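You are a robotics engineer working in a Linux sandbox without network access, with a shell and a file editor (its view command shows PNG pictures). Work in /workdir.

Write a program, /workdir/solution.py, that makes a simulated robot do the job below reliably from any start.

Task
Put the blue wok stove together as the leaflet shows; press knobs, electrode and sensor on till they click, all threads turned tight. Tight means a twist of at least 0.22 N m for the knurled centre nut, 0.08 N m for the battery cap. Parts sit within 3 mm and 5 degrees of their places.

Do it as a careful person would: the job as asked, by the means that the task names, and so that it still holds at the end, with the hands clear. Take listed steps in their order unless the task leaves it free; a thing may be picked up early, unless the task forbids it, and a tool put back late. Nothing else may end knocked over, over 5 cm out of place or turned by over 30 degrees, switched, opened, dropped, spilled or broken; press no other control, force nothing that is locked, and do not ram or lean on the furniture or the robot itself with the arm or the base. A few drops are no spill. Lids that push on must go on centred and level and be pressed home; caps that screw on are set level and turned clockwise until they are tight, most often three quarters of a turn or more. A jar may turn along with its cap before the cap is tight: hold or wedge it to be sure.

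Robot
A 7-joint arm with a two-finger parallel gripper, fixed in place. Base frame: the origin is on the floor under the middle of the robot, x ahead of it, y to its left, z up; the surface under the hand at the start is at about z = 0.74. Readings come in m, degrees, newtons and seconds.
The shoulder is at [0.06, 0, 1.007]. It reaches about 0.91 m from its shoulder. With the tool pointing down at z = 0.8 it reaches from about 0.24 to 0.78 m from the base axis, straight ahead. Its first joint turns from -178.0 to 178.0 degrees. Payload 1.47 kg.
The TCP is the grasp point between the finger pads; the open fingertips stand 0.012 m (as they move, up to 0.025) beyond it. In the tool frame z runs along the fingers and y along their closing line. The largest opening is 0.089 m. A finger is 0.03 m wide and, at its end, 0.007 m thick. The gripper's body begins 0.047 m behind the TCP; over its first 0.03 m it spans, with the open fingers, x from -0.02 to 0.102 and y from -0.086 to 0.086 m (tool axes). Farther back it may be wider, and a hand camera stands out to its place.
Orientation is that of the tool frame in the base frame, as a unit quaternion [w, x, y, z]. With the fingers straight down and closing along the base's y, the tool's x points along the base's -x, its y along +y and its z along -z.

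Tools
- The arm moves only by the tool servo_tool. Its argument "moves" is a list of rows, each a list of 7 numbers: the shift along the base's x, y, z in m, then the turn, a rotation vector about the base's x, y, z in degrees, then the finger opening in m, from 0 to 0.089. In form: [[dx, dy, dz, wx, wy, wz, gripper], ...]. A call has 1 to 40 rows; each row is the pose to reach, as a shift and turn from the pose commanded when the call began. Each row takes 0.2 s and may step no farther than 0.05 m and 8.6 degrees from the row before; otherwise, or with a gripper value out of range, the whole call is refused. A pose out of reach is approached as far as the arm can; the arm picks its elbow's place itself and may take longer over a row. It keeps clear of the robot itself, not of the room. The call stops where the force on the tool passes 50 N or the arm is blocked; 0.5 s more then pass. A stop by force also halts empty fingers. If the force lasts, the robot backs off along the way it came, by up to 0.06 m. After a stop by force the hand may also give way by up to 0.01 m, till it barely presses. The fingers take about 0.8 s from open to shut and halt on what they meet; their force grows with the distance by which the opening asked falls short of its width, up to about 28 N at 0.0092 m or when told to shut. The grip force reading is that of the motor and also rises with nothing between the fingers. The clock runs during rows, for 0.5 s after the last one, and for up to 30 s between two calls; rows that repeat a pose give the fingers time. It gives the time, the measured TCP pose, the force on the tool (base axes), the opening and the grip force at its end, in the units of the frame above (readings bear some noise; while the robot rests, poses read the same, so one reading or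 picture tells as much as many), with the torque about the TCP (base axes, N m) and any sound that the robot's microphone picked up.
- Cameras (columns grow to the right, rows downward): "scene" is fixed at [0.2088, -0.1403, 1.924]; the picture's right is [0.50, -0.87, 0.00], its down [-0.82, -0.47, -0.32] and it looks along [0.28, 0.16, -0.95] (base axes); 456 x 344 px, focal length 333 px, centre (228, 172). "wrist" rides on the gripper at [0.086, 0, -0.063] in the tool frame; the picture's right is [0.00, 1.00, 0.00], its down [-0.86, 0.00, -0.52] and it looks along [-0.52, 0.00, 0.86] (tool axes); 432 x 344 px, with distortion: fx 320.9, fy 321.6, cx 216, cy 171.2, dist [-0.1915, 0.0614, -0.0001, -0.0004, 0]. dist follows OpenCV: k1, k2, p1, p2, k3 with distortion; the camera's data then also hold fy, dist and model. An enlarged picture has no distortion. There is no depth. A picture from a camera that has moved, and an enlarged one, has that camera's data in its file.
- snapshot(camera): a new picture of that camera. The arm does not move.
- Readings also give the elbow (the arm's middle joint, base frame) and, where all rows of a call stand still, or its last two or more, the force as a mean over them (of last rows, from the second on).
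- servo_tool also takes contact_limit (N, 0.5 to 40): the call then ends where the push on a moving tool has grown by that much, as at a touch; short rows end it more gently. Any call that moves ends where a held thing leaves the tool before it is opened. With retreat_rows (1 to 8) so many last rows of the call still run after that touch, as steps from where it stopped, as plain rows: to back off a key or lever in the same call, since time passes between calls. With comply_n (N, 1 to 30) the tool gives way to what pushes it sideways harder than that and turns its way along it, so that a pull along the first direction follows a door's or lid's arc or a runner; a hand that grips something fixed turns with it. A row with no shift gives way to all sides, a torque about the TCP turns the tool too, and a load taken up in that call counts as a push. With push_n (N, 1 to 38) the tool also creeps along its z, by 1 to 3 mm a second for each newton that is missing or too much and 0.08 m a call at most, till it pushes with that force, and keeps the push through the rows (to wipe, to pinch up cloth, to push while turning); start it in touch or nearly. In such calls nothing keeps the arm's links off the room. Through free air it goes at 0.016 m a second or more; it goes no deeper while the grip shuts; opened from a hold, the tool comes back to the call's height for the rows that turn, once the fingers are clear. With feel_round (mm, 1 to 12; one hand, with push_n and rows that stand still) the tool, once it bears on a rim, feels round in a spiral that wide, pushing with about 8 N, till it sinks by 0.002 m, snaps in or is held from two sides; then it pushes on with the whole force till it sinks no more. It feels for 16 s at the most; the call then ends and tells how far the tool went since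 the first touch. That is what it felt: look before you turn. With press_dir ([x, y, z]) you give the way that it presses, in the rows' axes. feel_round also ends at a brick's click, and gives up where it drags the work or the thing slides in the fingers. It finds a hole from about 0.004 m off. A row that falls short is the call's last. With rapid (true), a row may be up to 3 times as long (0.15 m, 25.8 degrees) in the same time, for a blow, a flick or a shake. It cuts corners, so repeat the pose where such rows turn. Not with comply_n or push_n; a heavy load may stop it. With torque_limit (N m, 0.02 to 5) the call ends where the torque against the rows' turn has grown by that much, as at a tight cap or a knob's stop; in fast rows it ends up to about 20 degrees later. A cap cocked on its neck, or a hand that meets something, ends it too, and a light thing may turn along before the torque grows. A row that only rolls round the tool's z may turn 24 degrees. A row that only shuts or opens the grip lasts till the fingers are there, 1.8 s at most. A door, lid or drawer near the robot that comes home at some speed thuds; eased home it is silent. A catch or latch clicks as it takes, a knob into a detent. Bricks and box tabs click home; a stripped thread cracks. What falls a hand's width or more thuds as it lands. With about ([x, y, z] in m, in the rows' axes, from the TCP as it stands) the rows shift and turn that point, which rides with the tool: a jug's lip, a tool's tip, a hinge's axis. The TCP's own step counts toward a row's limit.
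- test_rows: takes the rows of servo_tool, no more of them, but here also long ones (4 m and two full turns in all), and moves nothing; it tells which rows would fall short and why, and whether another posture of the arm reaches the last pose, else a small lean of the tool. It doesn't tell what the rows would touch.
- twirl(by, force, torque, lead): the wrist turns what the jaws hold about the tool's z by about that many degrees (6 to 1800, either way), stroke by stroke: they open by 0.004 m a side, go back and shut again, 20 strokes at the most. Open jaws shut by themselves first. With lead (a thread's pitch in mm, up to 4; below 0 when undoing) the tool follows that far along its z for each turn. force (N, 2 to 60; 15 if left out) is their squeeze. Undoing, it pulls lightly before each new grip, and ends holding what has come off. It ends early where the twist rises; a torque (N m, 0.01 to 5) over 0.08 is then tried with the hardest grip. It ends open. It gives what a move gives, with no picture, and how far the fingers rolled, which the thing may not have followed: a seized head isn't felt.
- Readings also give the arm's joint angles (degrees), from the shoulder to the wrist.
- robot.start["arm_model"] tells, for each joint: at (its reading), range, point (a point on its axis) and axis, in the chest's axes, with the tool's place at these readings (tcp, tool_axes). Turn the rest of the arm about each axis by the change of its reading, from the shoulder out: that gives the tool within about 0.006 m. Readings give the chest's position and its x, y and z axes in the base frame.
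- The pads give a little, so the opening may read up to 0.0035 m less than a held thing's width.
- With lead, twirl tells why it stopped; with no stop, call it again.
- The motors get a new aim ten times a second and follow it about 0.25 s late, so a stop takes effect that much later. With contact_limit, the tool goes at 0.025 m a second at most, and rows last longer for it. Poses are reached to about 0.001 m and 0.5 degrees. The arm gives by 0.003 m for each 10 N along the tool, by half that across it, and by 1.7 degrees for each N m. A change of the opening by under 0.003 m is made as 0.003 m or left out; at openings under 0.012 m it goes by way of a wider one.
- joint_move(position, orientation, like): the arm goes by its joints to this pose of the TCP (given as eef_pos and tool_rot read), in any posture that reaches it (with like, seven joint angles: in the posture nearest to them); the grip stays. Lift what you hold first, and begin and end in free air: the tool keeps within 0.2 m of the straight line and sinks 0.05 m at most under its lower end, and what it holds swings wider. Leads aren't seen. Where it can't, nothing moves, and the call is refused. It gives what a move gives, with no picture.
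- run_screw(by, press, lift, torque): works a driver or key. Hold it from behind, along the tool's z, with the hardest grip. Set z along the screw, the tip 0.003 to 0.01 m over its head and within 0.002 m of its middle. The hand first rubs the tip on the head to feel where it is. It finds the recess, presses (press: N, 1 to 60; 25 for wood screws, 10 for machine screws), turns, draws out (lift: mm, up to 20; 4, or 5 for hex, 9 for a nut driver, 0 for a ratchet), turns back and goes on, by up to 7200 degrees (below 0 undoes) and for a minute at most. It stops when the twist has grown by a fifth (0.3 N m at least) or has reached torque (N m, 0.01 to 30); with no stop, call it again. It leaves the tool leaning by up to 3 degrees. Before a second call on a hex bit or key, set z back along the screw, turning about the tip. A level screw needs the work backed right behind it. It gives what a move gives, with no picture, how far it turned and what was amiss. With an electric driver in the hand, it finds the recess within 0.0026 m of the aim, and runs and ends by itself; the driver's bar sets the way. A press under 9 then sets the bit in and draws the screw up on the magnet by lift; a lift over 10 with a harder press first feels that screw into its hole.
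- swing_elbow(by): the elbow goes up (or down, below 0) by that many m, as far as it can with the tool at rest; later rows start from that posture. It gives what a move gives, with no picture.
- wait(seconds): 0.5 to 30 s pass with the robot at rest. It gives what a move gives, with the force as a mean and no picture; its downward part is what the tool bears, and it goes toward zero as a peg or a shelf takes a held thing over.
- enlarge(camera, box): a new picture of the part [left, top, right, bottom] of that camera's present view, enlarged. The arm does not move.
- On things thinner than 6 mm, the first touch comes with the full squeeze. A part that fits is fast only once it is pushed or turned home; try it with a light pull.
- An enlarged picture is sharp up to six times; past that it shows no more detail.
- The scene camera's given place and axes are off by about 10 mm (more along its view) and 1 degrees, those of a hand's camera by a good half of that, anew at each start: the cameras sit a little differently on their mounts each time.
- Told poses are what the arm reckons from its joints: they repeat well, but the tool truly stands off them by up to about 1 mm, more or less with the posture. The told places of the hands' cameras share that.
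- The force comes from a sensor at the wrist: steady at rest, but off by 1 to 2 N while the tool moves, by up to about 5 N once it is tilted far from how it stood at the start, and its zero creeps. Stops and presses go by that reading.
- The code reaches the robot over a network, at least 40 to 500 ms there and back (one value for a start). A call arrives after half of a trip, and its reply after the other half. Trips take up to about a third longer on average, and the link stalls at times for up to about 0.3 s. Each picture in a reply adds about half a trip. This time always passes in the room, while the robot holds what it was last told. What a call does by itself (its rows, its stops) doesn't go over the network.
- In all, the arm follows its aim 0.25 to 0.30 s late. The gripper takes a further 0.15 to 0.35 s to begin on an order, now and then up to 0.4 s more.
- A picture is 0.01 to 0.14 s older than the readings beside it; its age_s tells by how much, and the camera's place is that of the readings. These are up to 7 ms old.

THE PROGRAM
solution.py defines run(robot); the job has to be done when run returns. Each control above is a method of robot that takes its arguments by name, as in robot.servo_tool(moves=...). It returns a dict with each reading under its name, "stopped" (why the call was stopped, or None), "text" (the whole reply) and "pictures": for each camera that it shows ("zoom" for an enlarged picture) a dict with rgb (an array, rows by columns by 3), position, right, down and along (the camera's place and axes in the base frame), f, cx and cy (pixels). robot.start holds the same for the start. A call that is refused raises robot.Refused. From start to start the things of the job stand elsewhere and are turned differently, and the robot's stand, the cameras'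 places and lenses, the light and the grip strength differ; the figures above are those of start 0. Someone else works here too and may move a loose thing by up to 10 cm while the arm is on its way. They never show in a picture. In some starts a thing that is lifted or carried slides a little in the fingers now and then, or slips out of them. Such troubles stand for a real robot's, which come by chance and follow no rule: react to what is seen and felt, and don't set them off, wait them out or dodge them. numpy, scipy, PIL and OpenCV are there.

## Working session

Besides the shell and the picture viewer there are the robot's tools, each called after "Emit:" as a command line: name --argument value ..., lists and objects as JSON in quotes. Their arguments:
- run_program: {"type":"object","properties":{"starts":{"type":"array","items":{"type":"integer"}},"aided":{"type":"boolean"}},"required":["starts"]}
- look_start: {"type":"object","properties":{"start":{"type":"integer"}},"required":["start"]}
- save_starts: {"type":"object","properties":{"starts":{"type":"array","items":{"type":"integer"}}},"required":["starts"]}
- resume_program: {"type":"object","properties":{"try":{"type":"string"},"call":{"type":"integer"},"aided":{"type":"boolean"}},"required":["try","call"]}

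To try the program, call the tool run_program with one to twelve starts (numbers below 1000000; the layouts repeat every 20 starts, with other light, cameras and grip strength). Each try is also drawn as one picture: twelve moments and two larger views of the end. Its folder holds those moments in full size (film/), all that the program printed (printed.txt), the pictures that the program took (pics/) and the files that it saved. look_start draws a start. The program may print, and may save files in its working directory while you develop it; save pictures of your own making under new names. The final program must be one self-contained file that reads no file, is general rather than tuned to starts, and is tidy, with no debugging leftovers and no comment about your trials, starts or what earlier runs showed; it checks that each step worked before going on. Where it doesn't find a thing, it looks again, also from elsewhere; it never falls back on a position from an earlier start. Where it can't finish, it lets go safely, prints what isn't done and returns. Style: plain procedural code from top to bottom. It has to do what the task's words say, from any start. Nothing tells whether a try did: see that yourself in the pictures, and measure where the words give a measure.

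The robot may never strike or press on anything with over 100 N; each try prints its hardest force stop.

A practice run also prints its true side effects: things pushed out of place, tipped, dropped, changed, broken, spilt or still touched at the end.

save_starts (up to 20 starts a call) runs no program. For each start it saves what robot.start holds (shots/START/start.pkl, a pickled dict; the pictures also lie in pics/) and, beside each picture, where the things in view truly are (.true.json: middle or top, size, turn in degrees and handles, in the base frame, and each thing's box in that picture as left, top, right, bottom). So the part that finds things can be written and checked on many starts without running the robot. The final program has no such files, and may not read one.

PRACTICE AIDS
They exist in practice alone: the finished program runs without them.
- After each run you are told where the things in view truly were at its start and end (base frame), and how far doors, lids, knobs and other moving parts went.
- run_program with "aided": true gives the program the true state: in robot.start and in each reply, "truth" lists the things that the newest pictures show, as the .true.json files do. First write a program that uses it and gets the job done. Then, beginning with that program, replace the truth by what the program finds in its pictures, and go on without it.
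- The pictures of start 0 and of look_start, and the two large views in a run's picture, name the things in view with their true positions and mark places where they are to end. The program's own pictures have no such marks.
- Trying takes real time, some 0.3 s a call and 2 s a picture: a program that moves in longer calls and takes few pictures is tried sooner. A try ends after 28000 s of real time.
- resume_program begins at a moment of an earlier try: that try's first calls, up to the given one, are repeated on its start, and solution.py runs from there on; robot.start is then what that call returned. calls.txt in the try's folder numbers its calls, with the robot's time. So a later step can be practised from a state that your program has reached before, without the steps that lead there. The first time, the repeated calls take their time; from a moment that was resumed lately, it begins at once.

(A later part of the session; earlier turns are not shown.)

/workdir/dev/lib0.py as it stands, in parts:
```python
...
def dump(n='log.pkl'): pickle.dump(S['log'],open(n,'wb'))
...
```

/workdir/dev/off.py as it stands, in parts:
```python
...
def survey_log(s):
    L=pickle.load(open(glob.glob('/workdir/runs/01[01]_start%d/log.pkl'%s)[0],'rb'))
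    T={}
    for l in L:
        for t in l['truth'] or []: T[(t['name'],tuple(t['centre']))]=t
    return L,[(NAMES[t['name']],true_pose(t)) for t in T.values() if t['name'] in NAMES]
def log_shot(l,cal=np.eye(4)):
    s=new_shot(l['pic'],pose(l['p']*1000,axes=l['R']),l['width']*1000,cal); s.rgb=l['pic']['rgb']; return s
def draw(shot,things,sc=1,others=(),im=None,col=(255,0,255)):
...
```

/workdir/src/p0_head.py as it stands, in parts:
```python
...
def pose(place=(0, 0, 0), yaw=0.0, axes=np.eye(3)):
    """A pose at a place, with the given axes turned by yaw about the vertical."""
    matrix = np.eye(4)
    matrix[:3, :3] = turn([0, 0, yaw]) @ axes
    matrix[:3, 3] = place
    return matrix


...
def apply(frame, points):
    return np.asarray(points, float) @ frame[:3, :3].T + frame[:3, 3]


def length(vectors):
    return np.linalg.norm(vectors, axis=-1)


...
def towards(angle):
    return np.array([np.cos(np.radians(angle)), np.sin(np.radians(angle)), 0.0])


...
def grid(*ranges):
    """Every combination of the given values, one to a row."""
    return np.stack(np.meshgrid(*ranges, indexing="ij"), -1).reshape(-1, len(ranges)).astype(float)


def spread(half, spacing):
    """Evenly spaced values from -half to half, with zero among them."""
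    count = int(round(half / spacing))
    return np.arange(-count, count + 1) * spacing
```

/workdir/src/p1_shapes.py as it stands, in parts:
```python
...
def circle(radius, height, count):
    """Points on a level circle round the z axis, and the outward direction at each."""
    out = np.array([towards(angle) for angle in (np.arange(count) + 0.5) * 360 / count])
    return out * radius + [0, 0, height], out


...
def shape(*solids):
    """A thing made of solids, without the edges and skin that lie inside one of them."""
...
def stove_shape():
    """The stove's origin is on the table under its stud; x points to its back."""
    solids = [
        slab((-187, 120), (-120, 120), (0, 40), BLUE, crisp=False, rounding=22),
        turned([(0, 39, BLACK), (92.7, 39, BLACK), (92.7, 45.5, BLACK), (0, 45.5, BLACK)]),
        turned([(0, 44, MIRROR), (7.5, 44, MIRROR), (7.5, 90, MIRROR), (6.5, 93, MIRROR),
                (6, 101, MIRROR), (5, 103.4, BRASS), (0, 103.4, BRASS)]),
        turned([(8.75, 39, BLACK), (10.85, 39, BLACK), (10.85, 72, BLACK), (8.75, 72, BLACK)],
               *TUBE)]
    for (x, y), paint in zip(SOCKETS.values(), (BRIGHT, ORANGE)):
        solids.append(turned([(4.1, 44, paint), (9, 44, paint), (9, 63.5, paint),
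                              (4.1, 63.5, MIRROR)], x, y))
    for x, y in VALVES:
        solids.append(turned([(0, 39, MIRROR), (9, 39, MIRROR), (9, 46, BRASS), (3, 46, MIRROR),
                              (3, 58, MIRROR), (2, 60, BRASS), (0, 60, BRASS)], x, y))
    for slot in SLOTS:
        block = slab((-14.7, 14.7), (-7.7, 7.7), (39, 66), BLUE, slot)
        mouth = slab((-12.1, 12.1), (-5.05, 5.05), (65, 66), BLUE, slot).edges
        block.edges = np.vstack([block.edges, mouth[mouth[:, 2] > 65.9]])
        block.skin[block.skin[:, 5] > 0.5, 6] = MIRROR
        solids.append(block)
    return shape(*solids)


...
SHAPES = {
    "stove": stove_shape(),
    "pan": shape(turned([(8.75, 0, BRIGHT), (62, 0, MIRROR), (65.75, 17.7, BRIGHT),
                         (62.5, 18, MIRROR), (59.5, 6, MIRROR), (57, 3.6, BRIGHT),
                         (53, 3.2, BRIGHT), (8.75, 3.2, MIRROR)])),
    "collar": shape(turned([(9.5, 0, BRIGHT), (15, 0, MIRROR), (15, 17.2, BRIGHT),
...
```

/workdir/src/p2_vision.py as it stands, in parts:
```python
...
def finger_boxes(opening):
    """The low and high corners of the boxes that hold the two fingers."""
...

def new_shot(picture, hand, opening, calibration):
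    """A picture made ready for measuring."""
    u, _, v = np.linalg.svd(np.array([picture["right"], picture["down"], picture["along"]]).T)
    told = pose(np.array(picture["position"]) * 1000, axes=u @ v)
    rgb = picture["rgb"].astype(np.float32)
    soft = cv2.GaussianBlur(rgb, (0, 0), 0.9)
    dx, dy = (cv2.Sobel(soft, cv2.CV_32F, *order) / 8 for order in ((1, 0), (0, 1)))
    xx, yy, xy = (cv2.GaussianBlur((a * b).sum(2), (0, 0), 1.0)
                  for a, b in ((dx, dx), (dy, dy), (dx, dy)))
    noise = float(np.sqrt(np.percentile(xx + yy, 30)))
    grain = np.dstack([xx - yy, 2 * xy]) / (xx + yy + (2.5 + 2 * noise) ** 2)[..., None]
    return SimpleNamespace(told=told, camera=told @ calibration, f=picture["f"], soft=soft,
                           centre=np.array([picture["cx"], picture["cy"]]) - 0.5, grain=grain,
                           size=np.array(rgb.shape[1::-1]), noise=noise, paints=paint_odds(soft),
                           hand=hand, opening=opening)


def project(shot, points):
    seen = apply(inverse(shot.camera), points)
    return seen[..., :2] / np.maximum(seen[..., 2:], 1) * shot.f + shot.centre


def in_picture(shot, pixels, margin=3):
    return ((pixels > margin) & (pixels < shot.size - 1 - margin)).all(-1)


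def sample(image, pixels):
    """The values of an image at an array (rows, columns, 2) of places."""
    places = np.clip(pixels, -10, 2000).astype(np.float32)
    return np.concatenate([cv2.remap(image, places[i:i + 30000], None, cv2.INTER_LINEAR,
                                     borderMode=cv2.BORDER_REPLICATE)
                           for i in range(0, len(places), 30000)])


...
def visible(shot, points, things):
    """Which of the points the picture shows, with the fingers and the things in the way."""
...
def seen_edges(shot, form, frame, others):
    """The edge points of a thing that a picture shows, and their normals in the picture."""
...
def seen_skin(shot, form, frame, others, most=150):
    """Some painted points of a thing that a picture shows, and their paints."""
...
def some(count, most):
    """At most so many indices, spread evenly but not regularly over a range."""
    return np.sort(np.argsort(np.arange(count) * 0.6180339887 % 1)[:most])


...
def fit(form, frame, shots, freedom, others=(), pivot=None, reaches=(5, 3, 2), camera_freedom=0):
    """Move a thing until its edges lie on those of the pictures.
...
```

View /workdir/tmp/a.png

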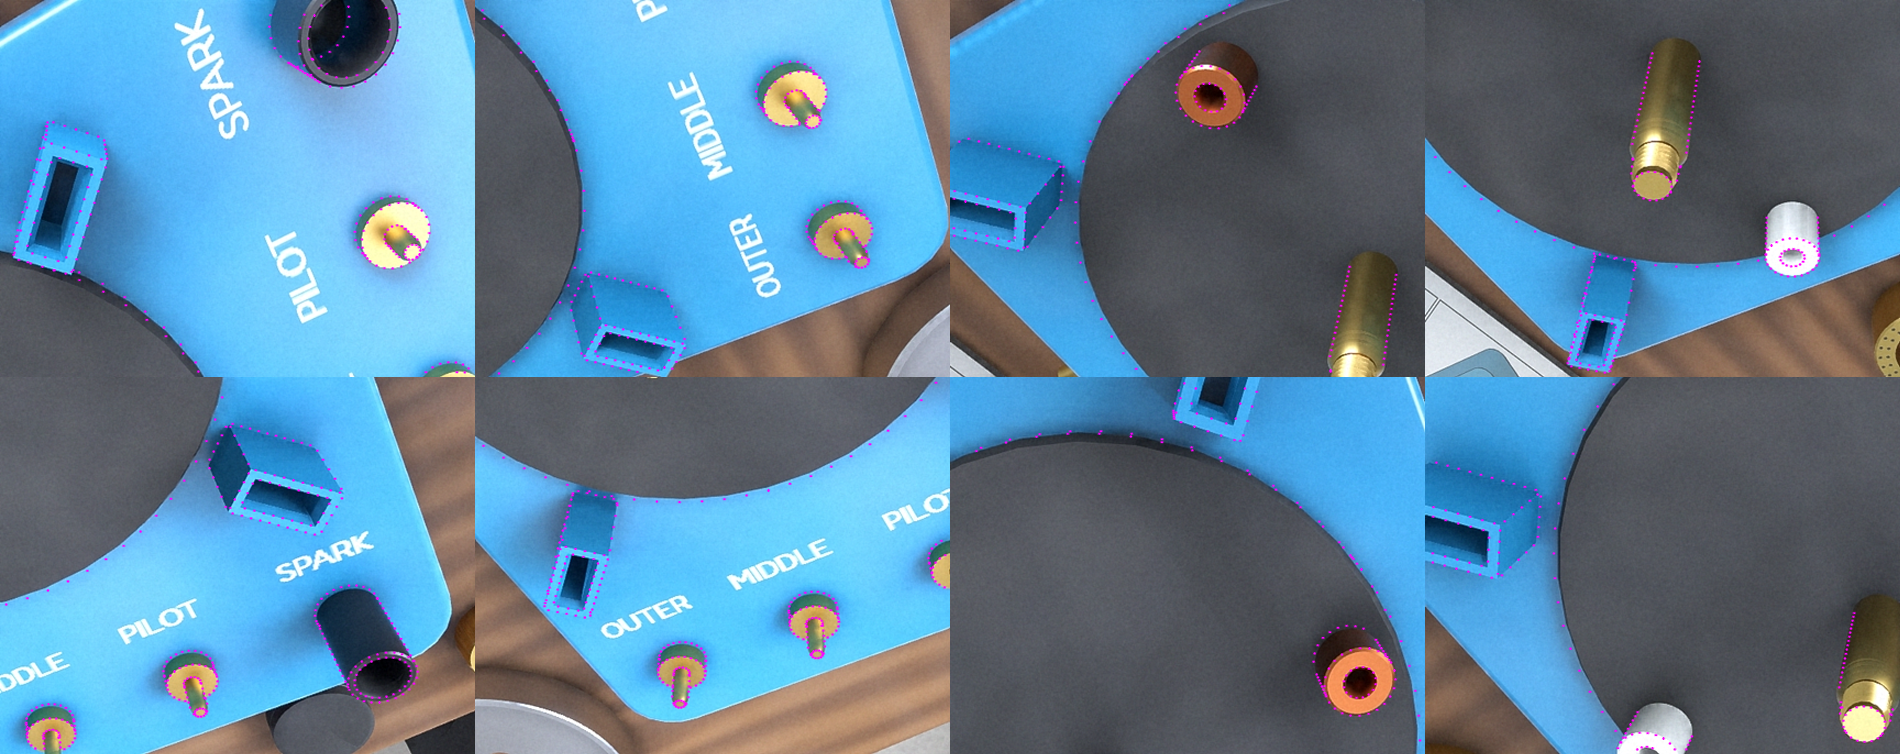

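```bash
cd /workdir && sed -i 's/(7.5, 44, MIRROR), (7.5, 90, MIRROR), (6.5, 93, MIRROR)/(8, 44, MIRROR), (8, 90, MIRROR), (6, 93, MIRROR)/' src/p1_shapes.py && python3 - <<'EOF'
import json
for s in (0,1,2):
    for t in json.load(open(f'/workdir/shots/{s}/pics/000_scene.true.json'))['things'] if isinstance(json.load(open(f'/workdir/shots/{s}/pics/000_scene.true.json')),dict) else json.load(open(f'/workdir/shots/{s}/pics/000_scene.true.json')):
        if t['name'] not in ('pan support','valve knob','drip pan','air collar','burner body','large flame ring','small flame ring','burner cap','wind shield','igniter battery','knurled centre nut','battery cap','wok stove body'): print(s,t)
EOF
cat > /tmp/t.py <<'EOF'
exec(open('/workdir/dev/off.py').read())
CAL=pickle.load(open('tmp/cal.pkl','rb'))
D=[]; POSES={}
for s in range(20):
    L,T=survey_log(s); cal,f2=CAL[s]
    st=[p for k,p in T if k=='stove'][0]
    off=f2[:3,3]-st[:3,3]
    Z=[log_shot(l,cal) for l in L if l['name'] in('tile',)]
    A=[log_shot(l,cal) for l in L if l['name'] in('stove','cal')]
    things=[]
    for k,p in T:
        p=pose(off)@p
        things.append((k,f2 if k=='stove' else p))
    new=[]
    errs=[]
    for i,(k,p) in enumerate(things):
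        oth=[(SHAPES[a],b) for j,(a,b) in enumerate(things) if j!=i and length(b[:2,3]-p[:2,3])<200]
        q=p if k=='stove' else fit(SHAPES[k],p,Z,(2,2,0,0,0,1 if k=='support' else 0),oth,reaches=(3,2))
        errs.append((k,round(float(length(q[:2,3]-p[:2,3])),1)))
        new.append((k,q))
        for n,z in enumerate(Z+A):
            P,pa=seen_skin(z,SHAPES[k],q,oth,60)
            if len(P):
                c=sample(z.soft,project(z,P)[None])[0]
                D+=[(s,n,k,int(a),*b) for a,b in zip(pa,c)]
    POSES[s]=new
    G=apply(f2,grid(np.arange(-170,100,12.),np.arange(-450,450,12.),[0]))
    for k,q in new:
        G=G[length(G[:,:2]-q[:2,3])>(SHAPES[k].radius+8 if k not in('support','sensor','electrode') else 110)]
    for n,z in enumerate(Z+A):
        g=G[visible(z,G,[(SHAPES[a],b) for a,b in new])]
        g=g[some(len(g),60)]
        if len(g): D+=[(s,n,'wood',0,*b) for b in sample(z.soft,project(z,g)[None])[0]]
    print(s,[e for e in errs if e[1]>1.2])
pickle.dump((D,POSES),open('tmp/col.pkl','wb'))
EOF
python3 /tmp/t.py
```

```text
1 {'name': 'spark electrode', 'centre': [0.419, -0.323, 0.776], 'size': [0.013, 0.013, 0.056], 'yaw': -77.0, 'tilt': 0, 'foot_top_z': [0.748, 0.804]}
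0 []
1 [('pan', 1.9), ('large ring', 1.7), ('small ring', 1.3), ('shield', 1.3), ('support', 1.6), ('support', 1.5), ('support', 1.4), ('nut', 1.4), ('battery cap', 1.3)]
2 [('large ring', 1.3), ('support', 1.5), ('support', 1.4), ('knob', 1.3)]
3 []
4 [('pan', 1.5), ('large ring', 1.5), ('shield', 1.3)]
5 [('large ring', 1.3)]
6 [('large ring', 1.3), ('shield', 1.4)]
7 [('burner', 1.3), ('battery', 1.6), ('support', 1.9), ('support', 1.7), ('support', 1.7), ('nut', 1.4)]
8 [('collar', 1.3), ('large ring', 1.7)]
9 [('nut', 1.4), ('sensor', 1.5)]
10 [('large ring', 1.3)]
11 [('nut', 1.5), ('knob', 1.3)]
12 []
13 [('burner', 1.4), ('large ring', 1.8), ('battery', 2.0), ('support', 1.3), ('support', 1.8), ('support', 1.7), ('nut', 1.3), ('electrode', 1.5), ('sensor', 1.9), ('battery cap', 1.3)]
14 []
15 []
16 []
17 []
18 []
19 []
```

```bash
cd /workdir && cat > /tmp/t.py <<'EOF'
import pickle,numpy as np,cv2
np.set_printoptions(precision=2,suppress=True,linewidth=170)
D,_=pickle.load(open('tmp/col.pkl','rb'))
S=np.array([d[0] for d in D]);N=np.array([d[1] for d in D]);K=np.array([d[2] for d in D]);P=np.array([d[3] for d in D]);C=np.array([d[4:] for d in D])
l=np.log(C+8)
F=np.c_[l.mean(1),l[:,0]-l[:,1],l[:,1]-l[:,2]]
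for s in range(20):
    m=(S==s)&(P==0)
    per=np.array([np.median(F[m&(N==n)],0) for n in np.unique(N[m]) if (m&(N==n)).sum()>20])
    print(s,np.median(C[m],0),np.median(F[m],0),per.std(0))
W=np.array([np.median(F[(S==s)&(P==0)],0) for s in range(20)])
G=F-W[S]
names='WOOD BLUE BRASS BRIGHT GREY BLACK RED ORANGE GREEN PINE'.split()
for k in np.unique(K):
    for p in np.unique(P[K==k]):
        m=(K==k)&(P==p)
        print(k,names[p],m.sum(),'abs',*[np.percentile(F[m,i],[10,50,90]) for i in range(3)],'rel',*[np.percentile(G[m,i],[10,50,90]) for i in range(3)])
im=np.full((900,1800,3),255,np.uint8)
col=[(40,80,140),(255,120,0),(0,200,230),(200,200,200),(120,120,120),(0,0,0),(0,0,255),(0,128,255),(0,160,0),(150,220,220)]
idx=np.concatenate([np.random.permutation(np.flatnonzero(P==p))[:3000] for p in range(9)]);np.random.shuffle(idx)
for i in idx:
    cv2.circle(im,(int(450+F[i,1]*300),int(500-F[i,2]*300)),1,col[P[i]],-1)
    cv2.circle(im,(int(1350+(F[i,1]+F[i,2])*220),int(880-(F[i,0]-2.8)*300)),1,col[P[i]],-1)
cv2.imwrite('tmp/a.png',im)
EOF
python3 /tmp/t.py
```

```text
0 [144.02 107.55  81.7 ] [4.76 0.26 0.25] [0.14 0.03 0.04]
1 [145.2  113.24  91.03] [4.81 0.22 0.19] [0.11 0.03 0.04]
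2 [128.06 102.98  79.48] [4.7  0.2  0.23] [0.11 0.04 0.06]
3 [170.93 125.82  89.56] [4.89 0.29 0.31] [0.07 0.02 0.03]
4 [155.67 113.31  81.76] [4.8  0.29 0.29] [0.08 0.03 0.05]
5 [144.87 110.52  81.38] [4.77 0.25 0.27] [0.08 0.02 0.02]
6 [152.8  121.99 104.81] [4.89 0.21 0.14] [0.1  0.03 0.03]
7 [151.85 111.93  78.13] [4.77 0.29 0.34] [0.09 0.03 0.04]
8 [141.84 106.13  79.66] [4.74 0.26 0.27] [0.07 0.03 0.05]
9 [147.66 107.73  83.37] [4.77 0.28 0.21] [0.17 0.04 0.05]
10 [155.45 115.8   81.7 ] [4.8  0.27 0.31] [0.1  0.05 0.05]
11 [152.95 114.52  81.52] [4.79 0.27 0.3 ] [0.1  0.03 0.05]
12 [134.61 101.22  73.62] [4.69 0.27 0.3 ] [0.1  0.02 0.04]
13 [167.4  114.18  80.63] [4.82 0.36 0.3 ] [0.14 0.03 0.04]
14 [117.1   89.17  69.76] [4.58 0.25 0.23] [0.07 0.01 0.02]
15 [148.44 106.68  78.58] [4.76 0.32 0.29] [0.09 0.03 0.04]
16 [136.52 101.45  76.48] [4.7  0.27 0.25] [0.12 0.03 0.04]
17 [150.49 118.73  89.63] [4.83 0.23 0.25] [0.07 0.03 0.04]
18 [123.57  94.72  72.56] [4.63 0.23 0.24] [0.13 0.03 0.04]
19 [156.25 117.27  90.07] [4.84 0.26 0.23] [0.14 0.03 0.04]
battery BRIGHT 649 abs [5.13 5.46 5.56] [-0.01  0.01  0.06] [-0.01  0.02  0.07] rel [0.4  0.67 0.81] [-0.27 -0.25 -0.21] [-0.29 -0.23 -0.18]
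battery GREEN 1275 abs [3.64 3.99 4.35] [-0.43 -0.16  0.07] [0.32 0.49 0.6 ] rel [-1.1  -0.77 -0.43] [-0.68 -0.43 -0.2 ] [0.08 0.24 0.32]
battery cap BLACK 2034 abs [3.48 4.27 4.84] [-0.01  0.07  0.23] [-0.03  0.06  0.2 ] rel [-1.31 -0.53  0.03] [-0.27 -0.21 -0.04] [-0.27 -0.22 -0.08]
burner GREY 13350 abs [4.24 4.8  5.07] [-0.06 -0.01  0.08] [-0.05  0.01  0.07] rel [-0.53  0.04  0.29] [-0.3  -0.28 -0.24] [-0.28 -0.26 -0.22]
burner cap BLACK 6163 abs [3.8  4.43 4.75] [-0.03  0.01  0.11] [-0.03  0.04  0.1 ] rel [-0.98 -0.34 -0.03] [-0.27 -0.25 -0.19] [-0.25 -0.22 -0.18]
collar BRIGHT 2529 abs [4.85 5.12 5.43] [-0.02  0.03  0.09] [-0.01  0.03  0.1 ] rel [0.09 0.36 0.65] [-0.27 -0.24 -0.19] [-0.26 -0.22 -0.17]
electrode BRIGHT 973 abs [4.88 5.2  5.46] [0.   0.05 0.12] [0.04 0.11 0.2 ] rel [0.13 0.44 0.69] [-0.24 -0.21 -0.17] [-0.19 -0.15 -0.07]
knob RED 2818 abs [3.8  4.66 5.05] [0.52 0.87 1.05] [0.03 0.14 0.26] rel [-1.   -0.14  0.24] [0.25 0.61 0.78] [-0.22 -0.15 -0.04]
large ring BRASS 3056 abs [4.85 5.11 5.38] [0.02 0.15 0.21] [0.3  0.49 0.59] rel [0.09 0.34 0.63] [-0.24 -0.11 -0.07] [0.02 0.23 0.32]
nut BRASS 3750 abs [4.54 5.05 5.46] [0.01 0.16 0.25] [0.11 0.53 0.67] rel [-0.16  0.27  0.67] [-0.25 -0.09 -0.02] [-0.14  0.27  0.41]
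pan BRIGHT 8845 abs [5.09 5.34 5.54] [-0.03  0.    0.06] [-0.02  0.01  0.07] rel [0.34 0.57 0.76] [-0.27 -0.26 -0.23] [-0.27 -0.24 -0.22]
sensor ORANGE 950 abs [4.02 4.32 4.73] [0.33 0.58 0.76] [0.37 0.63 0.91] rel [-0.74 -0.44 -0.04] [0.06 0.31 0.49] [0.11 0.36 0.62]
shield BLUE 4897 abs [4.38 4.72 5.02] [-0.92 -0.68 -0.29] [-0.28 -0.22 -0.15] rel [-0.38 -0.04  0.24] [-1.18 -0.94 -0.56] [-0.52 -0.49 -0.42]
small ring BRASS 4111 abs [4.6  4.81 5.06] [0.11 0.18 0.24] [0.43 0.54 0.63] rel [-0.17  0.04  0.29] [-0.12 -0.09 -0.05] [0.19 0.29 0.34]
stove BLUE 14196 abs [4.37 4.98 5.23] [-1.07 -0.68 -0.33] [-0.28 -0.21 -0.13] rel [-0.4   0.22  0.46] [-1.34 -0.95 -0.59] [-0.53 -0.47 -0.38]
stove BRASS 1587 abs [4.89 5.12 5.42] [-0.    0.14  0.21] [0.2  0.51 0.65] rel [0.13 0.35 0.64] [-0.27 -0.12 -0.06] [-0.05  0.26  0.38]
stove BRIGHT 295 abs [4.95 5.5  5.57] [-0.03  0.    0.04] [-0.01  0.01  0.09] rel [0.2  0.71 0.84] [-0.29 -0.26 -0.24] [-0.3  -0.23 -0.18]
stove BLACK 15217 abs [4.27 4.47 4.65] [-0.05  0.01  0.06] [-0.05  0.03  0.09] rel [-0.48 -0.29 -0.14] [-0.28 -0.25 -0.24] [-0.25 -0.22 -0.2 ]
stove ORANGE 305 abs [3.35 4.7  5.35] [0.06 0.51 0.64] [0.12 0.47 0.63] rel [-1.42 -0.07  0.59] [-0.19  0.26  0.36] [-0.14  0.23  0.36]
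support BLACK 9092 abs [3.52 3.95 4.48] [-0.01  0.05  0.18] [0.01 0.09 0.33] rel [-1.24 -0.82 -0.27] [-0.25 -0.22 -0.08] [-0.23 -0.19  0.07]
wood WOOD 16371 abs [4.56 4.77 5.  ] [0.19 0.26 0.32] [0.14 0.26 0.33] rel [-0.18  0.    0.21] [-0.07  0.    0.03] [-0.1   0.    0.05]
```

View /workdir/tmp/a.png

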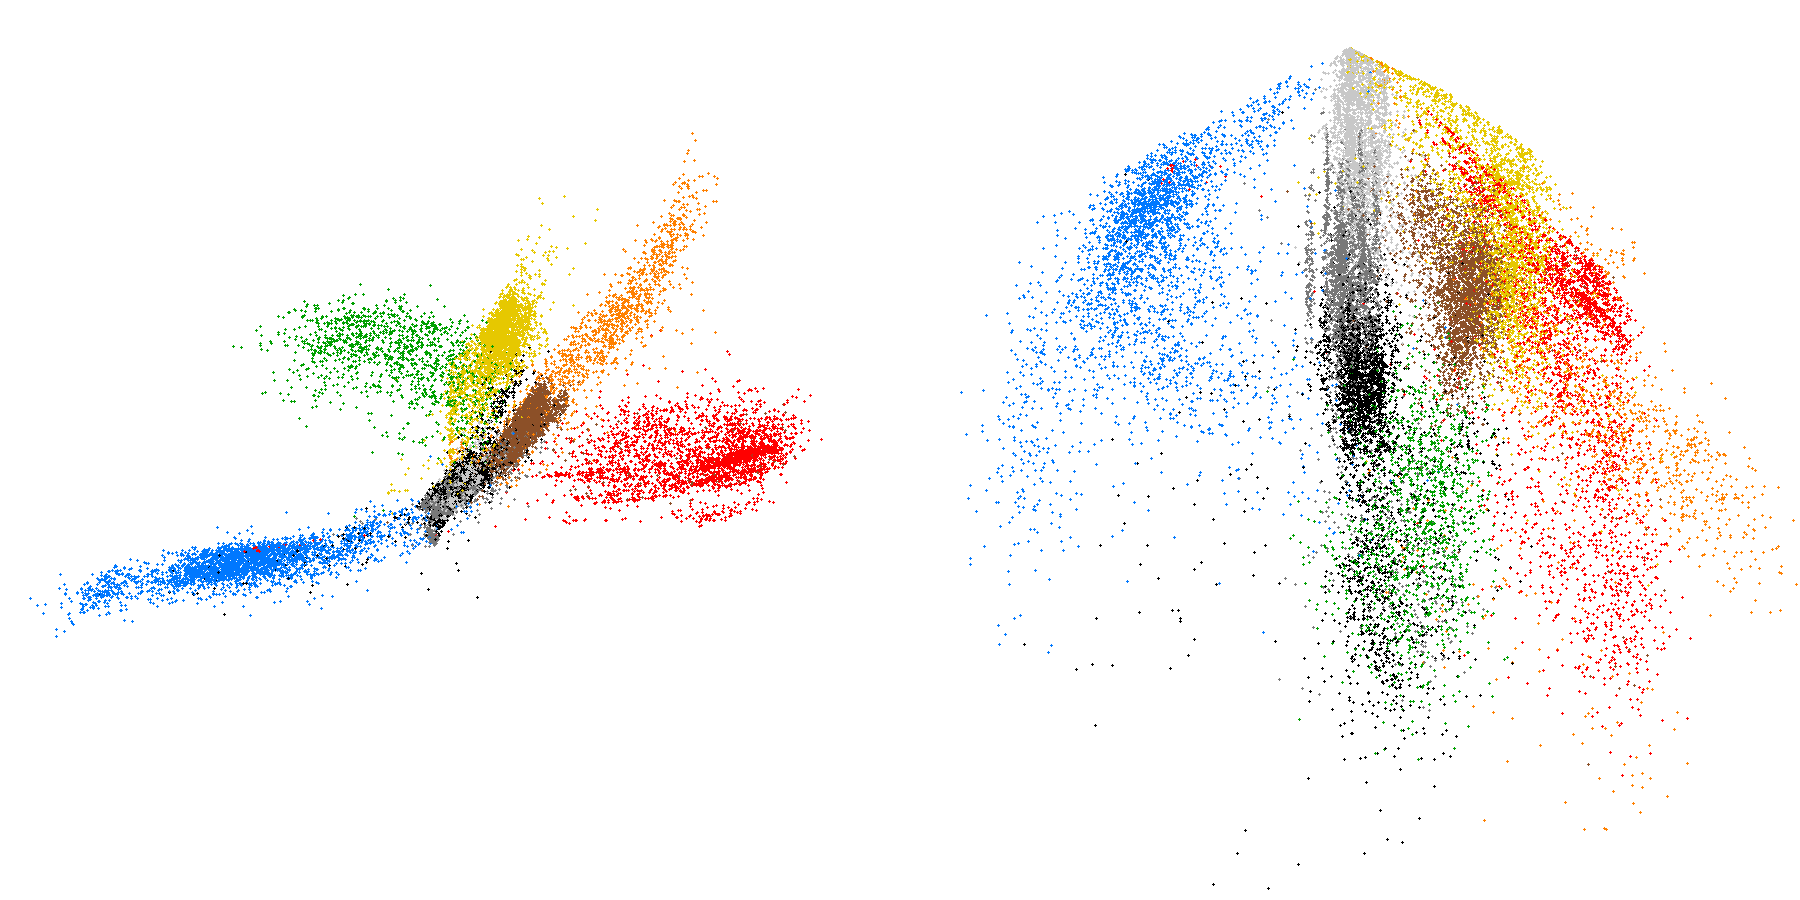

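```bash
cd /workdir && python3 - <<'EOF'
s=open('src/p2_vision.py').read()
s=s.replace('''def new_shot(picture, hand, opening, calibration):
    """A picture made ready for measuring."""
''','''# Each paint's range of brightness, warmth and yellowness, measured from the table's wood.
PAINT_RANGES = np.array([
    [[-0.70, 0.40], [-0.15, 0.11], [-0.06, 0.05]],
    [[-1.50, 0.90], [-2.00, -0.40], [-0.10, 0.90]],
    [[-0.35, 0.90], [-0.22, 0.35], [0.07, 0.35]],
    [[0.08, 2.00], [-0.36, -0.12], [-0.05, 0.09]],
    [[-0.75, 0.50], [-0.36, -0.16], [-0.05, 0.06]],
    [[-3.00, 0.08], [-0.36, -0.11], [-0.06, 0.09]],
    [[-1.60, 0.60], [-0.10, 0.60], [-0.90, -0.12]],
    [[-1.60, 0.50], [0.13, 1.00], [-0.16, 0.16]],
    [[-1.60, -0.20], [-0.40, 0.15], [0.16, 0.90]],
    [[-0.80, 0.70], [-0.18, 0.22], [0.05, 0.26]]], np.float32)
PAINT_SOFTNESS = np.array([0.25, 0.06, 0.04], np.float32)


def tints(rgb):
    """Brightness, warmth and yellowness of colours."""
    red, green, blue = np.moveaxis(np.log(np.asarray(rgb, np.float32) + 8), -1, 0)
    return np.stack([(red + green + blue) / 3, (red - blue) / 2, green - (red + blue) / 2], -1)


def wood_tint(pictures):
    """The usual tint of the table top in some pictures of it."""
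    values = np.vstack([tints(cv2.blur(p["rgb"], (5, 5))[::4, ::4]).reshape(-1, 3) for p in pictures])
    brown = (values[:, 1] > 0.14) & (values[:, 1] < 0.45) & (np.abs(values[:, 2]) < 0.08)
    return np.median(values[brown & (values[:, 0] > 4.2)], 0)


def paint_odds(rgb, wood):
    """For every pixel and paint, from 0 to 255: how well the one suits the other."""
    values = tints(rgb) - wood
    odds = np.empty((len(PAINT_RANGES), *rgb.shape[:2]), np.uint8)
    for paint, (low, high) in enumerate(np.swapaxes(PAINT_RANGES, 1, 2)):
        depth = np.clip(np.minimum(values - low, high - values) / PAINT_SOFTNESS + 0.5, 0, 1)
        odds[paint] = 255 * depth[..., 0] * depth[..., 1] * depth[..., 2]
    glare = rgb[..., :2].min(-1) > 235
    odds[BRASS, glare] = np.maximum(odds[BRASS, glare], 180)
    return odds


def new_shot(picture, hand, opening, calibration, wood):
    """A picture made ready for measuring."""
''')
s=s.replace('''                           size=np.array(rgb.shape[1::-1]), noise=noise, paints=paint_odds(soft),
                           hand=hand, opening=opening)''','''                           size=np.array(rgb.shape[1::-1]), noise=noise, hand=hand,
                           paints=paint_odds(soft, wood), opening=opening)''')
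s+='''
def agreement(form, frame, shots, others=(), shifts=np.zeros((1, 3))):
    """How well the pictures show a thing's edges and paint, from 0 to 1, for each shift of it."""
    edge_sum, paint_sum = np.zeros((2, len(shifts)))
    edge_count = paint_count = 0
    for shot in shots:
        points, normals = seen_edges(shot, form, frame, others)
        if len(points):
            chosen = some(len(points), 160)
            pixels = project(shot, points[chosen] + shifts[:, None])
            nx, ny = normals[chosen].T
            along = (sample(shot.grain, pixels) * np.c_[nx * nx - ny * ny, 2 * nx * ny]).sum(-1)
            edge_sum += (along * in_picture(shot, pixels)).mean(1) * len(points)
            edge_count += len(points)
        points, paints = seen_skin(shot, form, frame, others)
        if len(points):
            u, v = np.moveaxis(np.clip(np.round(project(shot, points + shifts[:, None])),
                                       0, shot.size - 1).astype(int), -1, 0)
            paint_sum += shot.paints[paints, v, u].sum(1) / 255
            paint_count += len(points)
    edges = np.maximum(edge_sum / (edge_count + 4), 0)
    return edges * (0.25 + 0.75 * (paint_sum + 1) / (paint_count + 2))


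def best_pose(form, frames, shots, others, shifts):
    """Of some poses, each tried with all the shifts, the one that agrees best."""
    scores = np.array([agreement(form, frame, shots, others, shifts) for frame in frames])
    which, shift = np.unravel_index(scores.argmax(), scores.shape)
    return pose(shifts[shift]) @ frames[which]


def showing(shots, form, frame):
    """Those of the pictures that have some of a thing in them."""
    points = apply(frame, form.hull[some(len(form.hull), 40)])
    return [shot for shot in shots if in_picture(shot, project(shot, points)).any()]


def settle(form, frame, shots, others, half, spacing, yaws=(0,)):
    """The best pose of a resting thing within `half` of a guess, and its agreement."""
    shots = showing(shots, form, frame)
    place = apply(frame, form.middle)
    turned_frames = [pose(place, yaw) @ pose(-place) @ frame for yaw in yaws]
    shifts = grid(spread(half, spacing), spread(half, spacing), [0])
    frame = best_pose(form, turned_frames, shots, others, shifts)
    frame = fit(form, frame, shots, (4, 4, 0, 0, 0, 3 * (len(yaws) > 1)), others,
                pose(apply(frame, form.middle)))
    return frame, float(agreement(form, frame, shots, others)[0])


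# ---------------------------------------------------------------------------------------------
# Searching the table
# ---------------------------------------------------------------------------------------------

MAP_CELL = 2.0
MAP_CORNER = np.array([-500.0, -1000.0])
MAP_SIZE = (800, 1000)


def paint_map(shots, paint, height):
    """A map of where some picture shows a paint, if that paint lies at the given height."""
    found = np.zeros(MAP_SIZE[::-1], np.uint8)
    for shot in shots:
        cells = np.float32([[0, 0], [50, 0], [50, 50], [0, 50]])
        cells += np.float32((shot.camera[:2, 3] - MAP_CORNER) / MAP_CELL)
        pixels = project(shot, np.c_[cells * MAP_CELL + MAP_CORNER, np.full(4, height)])
        warp = cv2.getPerspectiveTransform(np.float32(pixels), cells)
        found = np.maximum(found, cv2.warpPerspective(
            shot.paints[paint] * clear_of_fingers(shot), warp, MAP_SIZE))
    return found.astype(np.float32) / 255


def clear_of_fingers(shot):
    mask = np.ones(shot.size[::-1], np.uint8)
    for box in finger_boxes(shot.opening):
        pixels = project(shot, apply(shot.hand, grid(*box.T)))
        cv2.fillConvexPoly(mask, cv2.convexHull(np.clip(pixels, -9999, 9999).astype(np.int32)), 0)
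    return mask


def stamp(points, size):
    """A kernel that sums a map over some offsets from its middle."""
    kernel = np.zeros((2 * size + 1, 2 * size + 1), np.float32)
    u, v = np.round(points[:, :2] / MAP_CELL).astype(int).T + size
    np.add.at(kernel, (v, u), 1)
    return kernel


def likely_poses(form, rest, yaws, shots, count):
    """Poses at which the paints in some pictures suggest a thing that rests like `rest`."""
    rest = pose((*(rest[:2, 3] - apply(rest, form.middle)[:2]), rest[2, 3]), axes=rest[:3, :3])
    points, normals = apply(rest, form.skin[:, :3]), form.skin[:, 3:6] @ rest[:3, :3].T
    on_top = (normals[:, 2] > 0.5) & (form.skin[:, 6] != MIRROR)
    points, paints = points[on_top], form.skin[on_top, 6].astype(int)
    hull = apply(rest, form.hull)
    border = np.array([hull[(hull @ towards(a)).argmax()] + 7 * towards(a) for a in range(0, 360, 10)])
    size = int(length(border[:, :2]).max() / MAP_CELL) + 2
    layers = np.c_[paints, np.round(points[:, 2] / 12)]
    terms = []
    for layer in np.unique(layers, axis=0):
        among = (layers == layer).all(1)
        terms.append((paint_map(shots, int(layer[0]), points[among, 2].mean()), points[among],
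                      1 / len(points)))
    terms.append((paint_map(shots, WOOD, TABLE), border, 0.4 / len(border)))
    terms.append((terms[0][0], border, -0.4 / len(border)))
    scores = np.array([sum(weight * cv2.filter2D(found, -1, stamp(apply(pose(yaw=yaw), at), size))
                           for found, at, weight in terms) for yaw in yaws])
    best = cv2.GaussianBlur(scores.max(0), (0, 0), 1)
    poses = []
    while len(poses) < count and best.max() > 0.45:
        v, u = np.unravel_index(best.argmax(), best.shape)
        place = (*(np.array([u, v]) * MAP_CELL + MAP_CORNER), 0)
        poses.append(pose(place, yaws[scores[:, v, u].argmax()]) @ rest)
        cv2.circle(best, (int(u), int(v)), max(7, size // 2), 0, -1)
    return poses

'''
open('src/p2_vision.py','w').write(s)
s=open('dev/off.py').read()
s=s.replace("def log_shot(l,cal=np.eye(4)):","def log_shot(l,cal=np.eye(4),wood=np.array([4.77,.26,0.])):").replace("l['width']*1000,cal)","l['width']*1000,cal,wood)")
open('dev/off.py','w').write(s)
EOF
cat > /tmp/t.py <<'EOF'
exec(open('/workdir/dev/off.py').read())
CAL=pickle.load(open('tmp/cal.pkl','rb')); _,POSES=pickle.load(open('tmp/col.pkl','rb'))
for s in map(int,sys.argv[1:]):
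    L,T=survey_log(s); cal,f2=CAL[s]
    wood=wood_tint([l['pic'] for l in L if l['name']=='tile'])
    Z=[log_shot(l,cal,wood) for l in L if l['name'] in('tile',)]
    t=time.time(); out=[]
    for k in ['pan','collar','burner','nut','small ring','large ring','burner cap','shield','battery','battery cap','knob']:
        C=likely_poses(SHAPES[k],pose((0,0,TABLE)),[0],Z,10)
        R=[settle(SHAPES[k],c,Z,(),8,2) for c in C]
        tr=[p for a,p in POSES[s] if a==k]
        good=[(i,round(sc,2)) for i,(f,sc) in enumerate(R) if any(length(f[:2,3]-p[:2,3])<3 for p in tr)]
        bad=[(round(sc,2),[a for a,p in POSES[s] if length(f[:2,3]-p[:2,3])<25][:1]) for i,(f,sc) in enumerate(R) if not any(length(f[:2,3]-p[:2,3])<3 for p in tr)]
        b=max(bad+[(0,[])])
        out.append(f"{k} {' '.join('%d:%.2f'%g for g in good)}/{b[0]}{''.join(b[1])}")
    print(s,wood,round(time.time()-t),' | '.join(out))
EOF
python3 /tmp/t.py 0 1 2 3 4 5 6 7 8 9 > /tmp/o1 & python3 /tmp/t.py 10 11 12 13 14 15 16 17 18 19 > /tmp/o2; wait; cat /tmp/o1 /tmp/o2
```

```text
0 [ 4.75  0.25 -0.01] 8 pan 0:0.83/0.21burner | collar 1:0.83/0.31nut | burner 0:0.72/0.09 | nut 0:0.75/0.14 | small ring 0:0.77/0.19electrode | large ring 0:0.90/0.18pan | burner cap 0:0.67 2:0.67/0.19battery cap | shield 0:0.82/0.23stove | battery 0:0.62/0.09 | battery cap 0:0.48/0.22burner cap | knob 0:0.82 5:0.82 9:0.82/0.83
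1 [ 4.75  0.22 -0.01] 8 pan 0:0.88/0.39burner | collar 0:0.75/0.2 | burner 0:0.76/0.15 | nut 0:0.85/0.17 | small ring 0:0.79/0.21 | large ring 0:0.90/0.18 | burner cap 0:0.68/0.25battery cap | shield 0:0.84/0.31stove | battery 0:0.68/0.09 | battery cap 0:0.56 9:0.56/0.24burner cap | knob /0.86
2 [4.59 0.23 0.02] 8 pan 0:0.82/0.21burner | collar 0:0.72/0.14 | burner 0:0.69/0.09burner | nut 0:0.85/0.18 | small ring 0:0.83/0.23 | large ring 0:0.85/0.09 | burner cap 0:0.64/0.5burner cap | shield 0:0.82/0.25stove | battery 0:0.53/0.1 | battery cap 0:0.41 4:0.41/0.18burner cap | knob 0:0.81 2:0.79 4:0.78 6:0.81/0.83
3 [4.68 0.3  0.01] 8 pan 0:0.79/0.35burner | collar 0:0.83/0.12 | burner 0:0.73/0.07 | nut 0:0.87/0.14 | small ring 0:0.77/0.2electrode | large ring 0:0.75/0.27pan | burner cap 0:0.59/0.25battery cap | shield 0:0.82/0.25stove | battery 0:0.58/0.07 | battery cap 0:0.43/0.16burner cap | knob 0:0.85 6:0.85 9:0.85/0.85
4 [4.71 0.28 0.  ] 7 pan 0:0.87/0.43burner | collar 0:0.84/0.31nut | burner 0:0.77/0.12 | nut 0:0.72/0.18 | small ring 0:0.86/0.22 | large ring 0:0.89/0.22pan | burner cap 0:0.56/0.27battery cap | shield /0.51shield | battery 0:0.58/0.07 | battery cap 0:0.52/0.17burner cap | knob 2:0.75 4:0.75/0.85
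5 [4.59 0.27 0.01] 8 pan 0:0.86/0.42burner | collar 0:0.88/0.09 | burner 0:0.79/0.13 | nut 0:0.88/0.19 | small ring 0:0.87/0.26 | large ring 0:0.76/0.26pan | burner cap 0:0.62/0.28 | shield 0:0.80/0.3stove | battery 0:0.56/0.05 | battery cap /0.46 | knob /0.84
6 [ 4.73  0.18 -0.04] 8 pan 0:0.76/0.32burner | collar 0:0.81/0.06 | burner 0:0.78/0.09 | nut 0:0.85/0.18 | small ring 0:0.82/0.22 | large ring 0:0.77/0.27pan | burner cap 0:0.67/0.25battery cap | shield /0.51shield | battery 0:0.56/0.07 | battery cap 0:0.46/0.35collar | knob 0:0.79 4:0.79 7:0.79/0.8
7 [4.59 0.31 0.02] 8 pan 0:0.87/0.45burner | collar 1:0.85/0.07 | burner 0:0.78/0.11 | nut 0:0.89/0.2 | small ring 0:0.82/0.22electrode | large ring 0:0.84/0.26pan | burner cap 0:0.59/0.46burner cap | shield 0:0.85/0.28stove | battery 0:0.64/0.11 | battery cap 0:0.50/0.21burner cap | knob 1:0.80 2:0.82 3:0.82 4:0.80 5:0.82 6:0.80 7:0.82 8:0.80/0.83
8 [4.61 0.28 0.01] 8 pan 0:0.84/0.33burner | collar 0:0.86/0.15 | burner 0:0.76/0.11 | nut 0:0.88/0.2 | small ring 0:0.84/0.18electrode | large ring 0:0.86/0.21pan | burner cap 0:0.67/0.28 | shield 0:0.84/0.33stove | battery 0:0.57/0.08 | battery cap /0.57 | knob /0.85
9 [ 4.73  0.25 -0.03] 8 pan 0:0.83/0.23pan | collar 0:0.61/0.37nut | burner 0:0.67/0.21pan | nut 0:0.76/0.14 | small ring 0:0.85/0.23electrode | large ring 0:0.88/0.09support | burner cap 0:0.67/0.32 | shield 0:0.80/0.24stove | battery 0:0.60/0.08 | battery cap /0.51 | knob /0.84
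10 [4.66 0.3  0.02] 8 pan 0:0.84/0.43burner | collar 0:0.87/0.11 | burner 0:0.82/0.15burner | nut 0:0.85/0.17 | small ring 0:0.82/0.25electrode | large ring 0:0.87/0.23pan | burner cap 0:0.67/0.2battery cap | shield /0.33shield | battery 0:0.63/0.06nut | battery cap 0:0.52 7:0.52/0.27 | knob 0:0.83 1:0.80 4:0.83 5:0.80 6:0.80 8:0.80/0.82
11 [4.7  0.29 0.02] 8 pan 0:0.87/0.21pan | collar 0:0.86/0.17 | burner 0:0.72/0.11burner | nut 0:0.78/0.17 | small ring 0:0.83/0.21 | large ring 0:0.88/0.2pan | burner cap 0:0.69/0.35battery cap | shield 0:0.83/0.23stove | battery 0:0.58/0.07battery cap | battery cap 0:0.52/0.25burner cap | knob 0:0.83 2:0.82 4:0.82 5:0.83 6:0.83 7:0.82 8:0.80 9:0.83/0.82
12 [4.53 0.28 0.01] 8 pan 0:0.85/0.4burner | collar 0:0.85/0.16 | burner 0:0.78/0.12 | nut 0:0.85/0.18 | small ring 0:0.82/0.25 | large ring 0:0.85/0.09support | burner cap 0:0.61/0.26 | shield 0:0.82/0.3stove | battery 0:0.54/0.1 | battery cap 0:0.51/0.21burner cap | knob /0.84
13 [ 4.79  0.31 -0.02] 8 pan 0:0.83/0.35burner | collar 0:0.81/0.08 | burner 0:0.77/0.1burner | nut 0:0.75/0.16 | small ring 0:0.76/0.27 | large ring 0:0.88/0.09support | burner cap 0:0.65/0.26battery cap | shield 0:0.82/0.3stove | battery 0:0.60/0.06 | battery cap 0:0.58/0.22burner cap | knob /0.79
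14 [ 4.5   0.24 -0.01] 8 pan 0:0.76/0.48burner | collar 0:0.71/0.06 | burner 0:0.78/0.12burner | nut 0:0.62/0.16 | small ring 0:0.80/0.25 | large ring 0:0.83/0.16pan | burner cap 0:0.61 5:0.61/0.25 | shield /0.24stove | battery 0:0.52/0.06 | battery cap /0.41 | knob /0.78
15 [ 4.66  0.3  -0.02] 7 pan 0:0.81/0.44burner | collar 0:0.85/0.1 | burner 0:0.78/0.12 | nut 0:0.66/0.19 | small ring 0:0.84/0.22 | large ring 0:0.86/0.21 | burner cap 0:0.64/0.25battery cap | shield 0:0.84/0.29stove | battery 0:0.62/0.11 | battery cap 0:0.59/0.25 | knob 0:0.83 3:0.83 6:0.83 7:0.83/0.86
16 [ 4.72  0.25 -0.01] 8 pan 0:0.86/0.31burner | collar 0:0.81/0.11 | burner 0:0.73/0.13 | nut 0:0.75/0.21electrode | small ring 0:0.77/0.21 | large ring 0:0.84/0.11 | burner cap 0:0.65/0.22 | shield 0:0.80/0.22stove | battery 0:0.55/0.08 | battery cap /0.46 | knob /0.84
17 [4.72 0.25 0.01] 8 pan 0:0.87/0.3burner | collar 0:0.87/0.18 | burner 0:0.76/0.12burner | nut 0:0.81/0.17 | small ring 0:0.82/0.26electrode | large ring 0:0.91/0.23pan | burner cap 1:0.70/0.17battery cap | shield 0:0.83/0.24stove | battery 0:0.59/0.11nut | battery cap 0:0.42 1:0.33 5:0.38/0.16burner cap | knob 0:0.81 4:0.81 8:0.81/0.84
18 [4.62 0.25 0.01] 8 pan 0:0.81/0.23burner | collar 0:0.76/0.16 | burner 0:0.67/0.21pan | nut 0:0.77/0.15 | small ring 0:0.74/0.2 | large ring 0:0.88/0.08support | burner cap 0:0.56/0.36burner cap | shield 0:0.82/0.29stove | battery 0:0.53/0.06 | battery cap /0.51 | knob /0.8
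19 [ 4.81  0.24 -0.02] 8 pan 0:0.89/0.21burner | collar 0:0.79/0.16 | burner 0:0.73/0.11 | nut 0:0.82/0.2electrode | small ring 0:0.76/0.23 | large ring 0:0.88/0.12 | burner cap 0:0.64 8:0.64/0.31battery cap | shield 0:0.83/0.3stove | battery 0:0.64/0.08 | battery cap 0:0.57/0.24burner cap | knob 1:0.83 3:0.83 8:0.83/0.83
```

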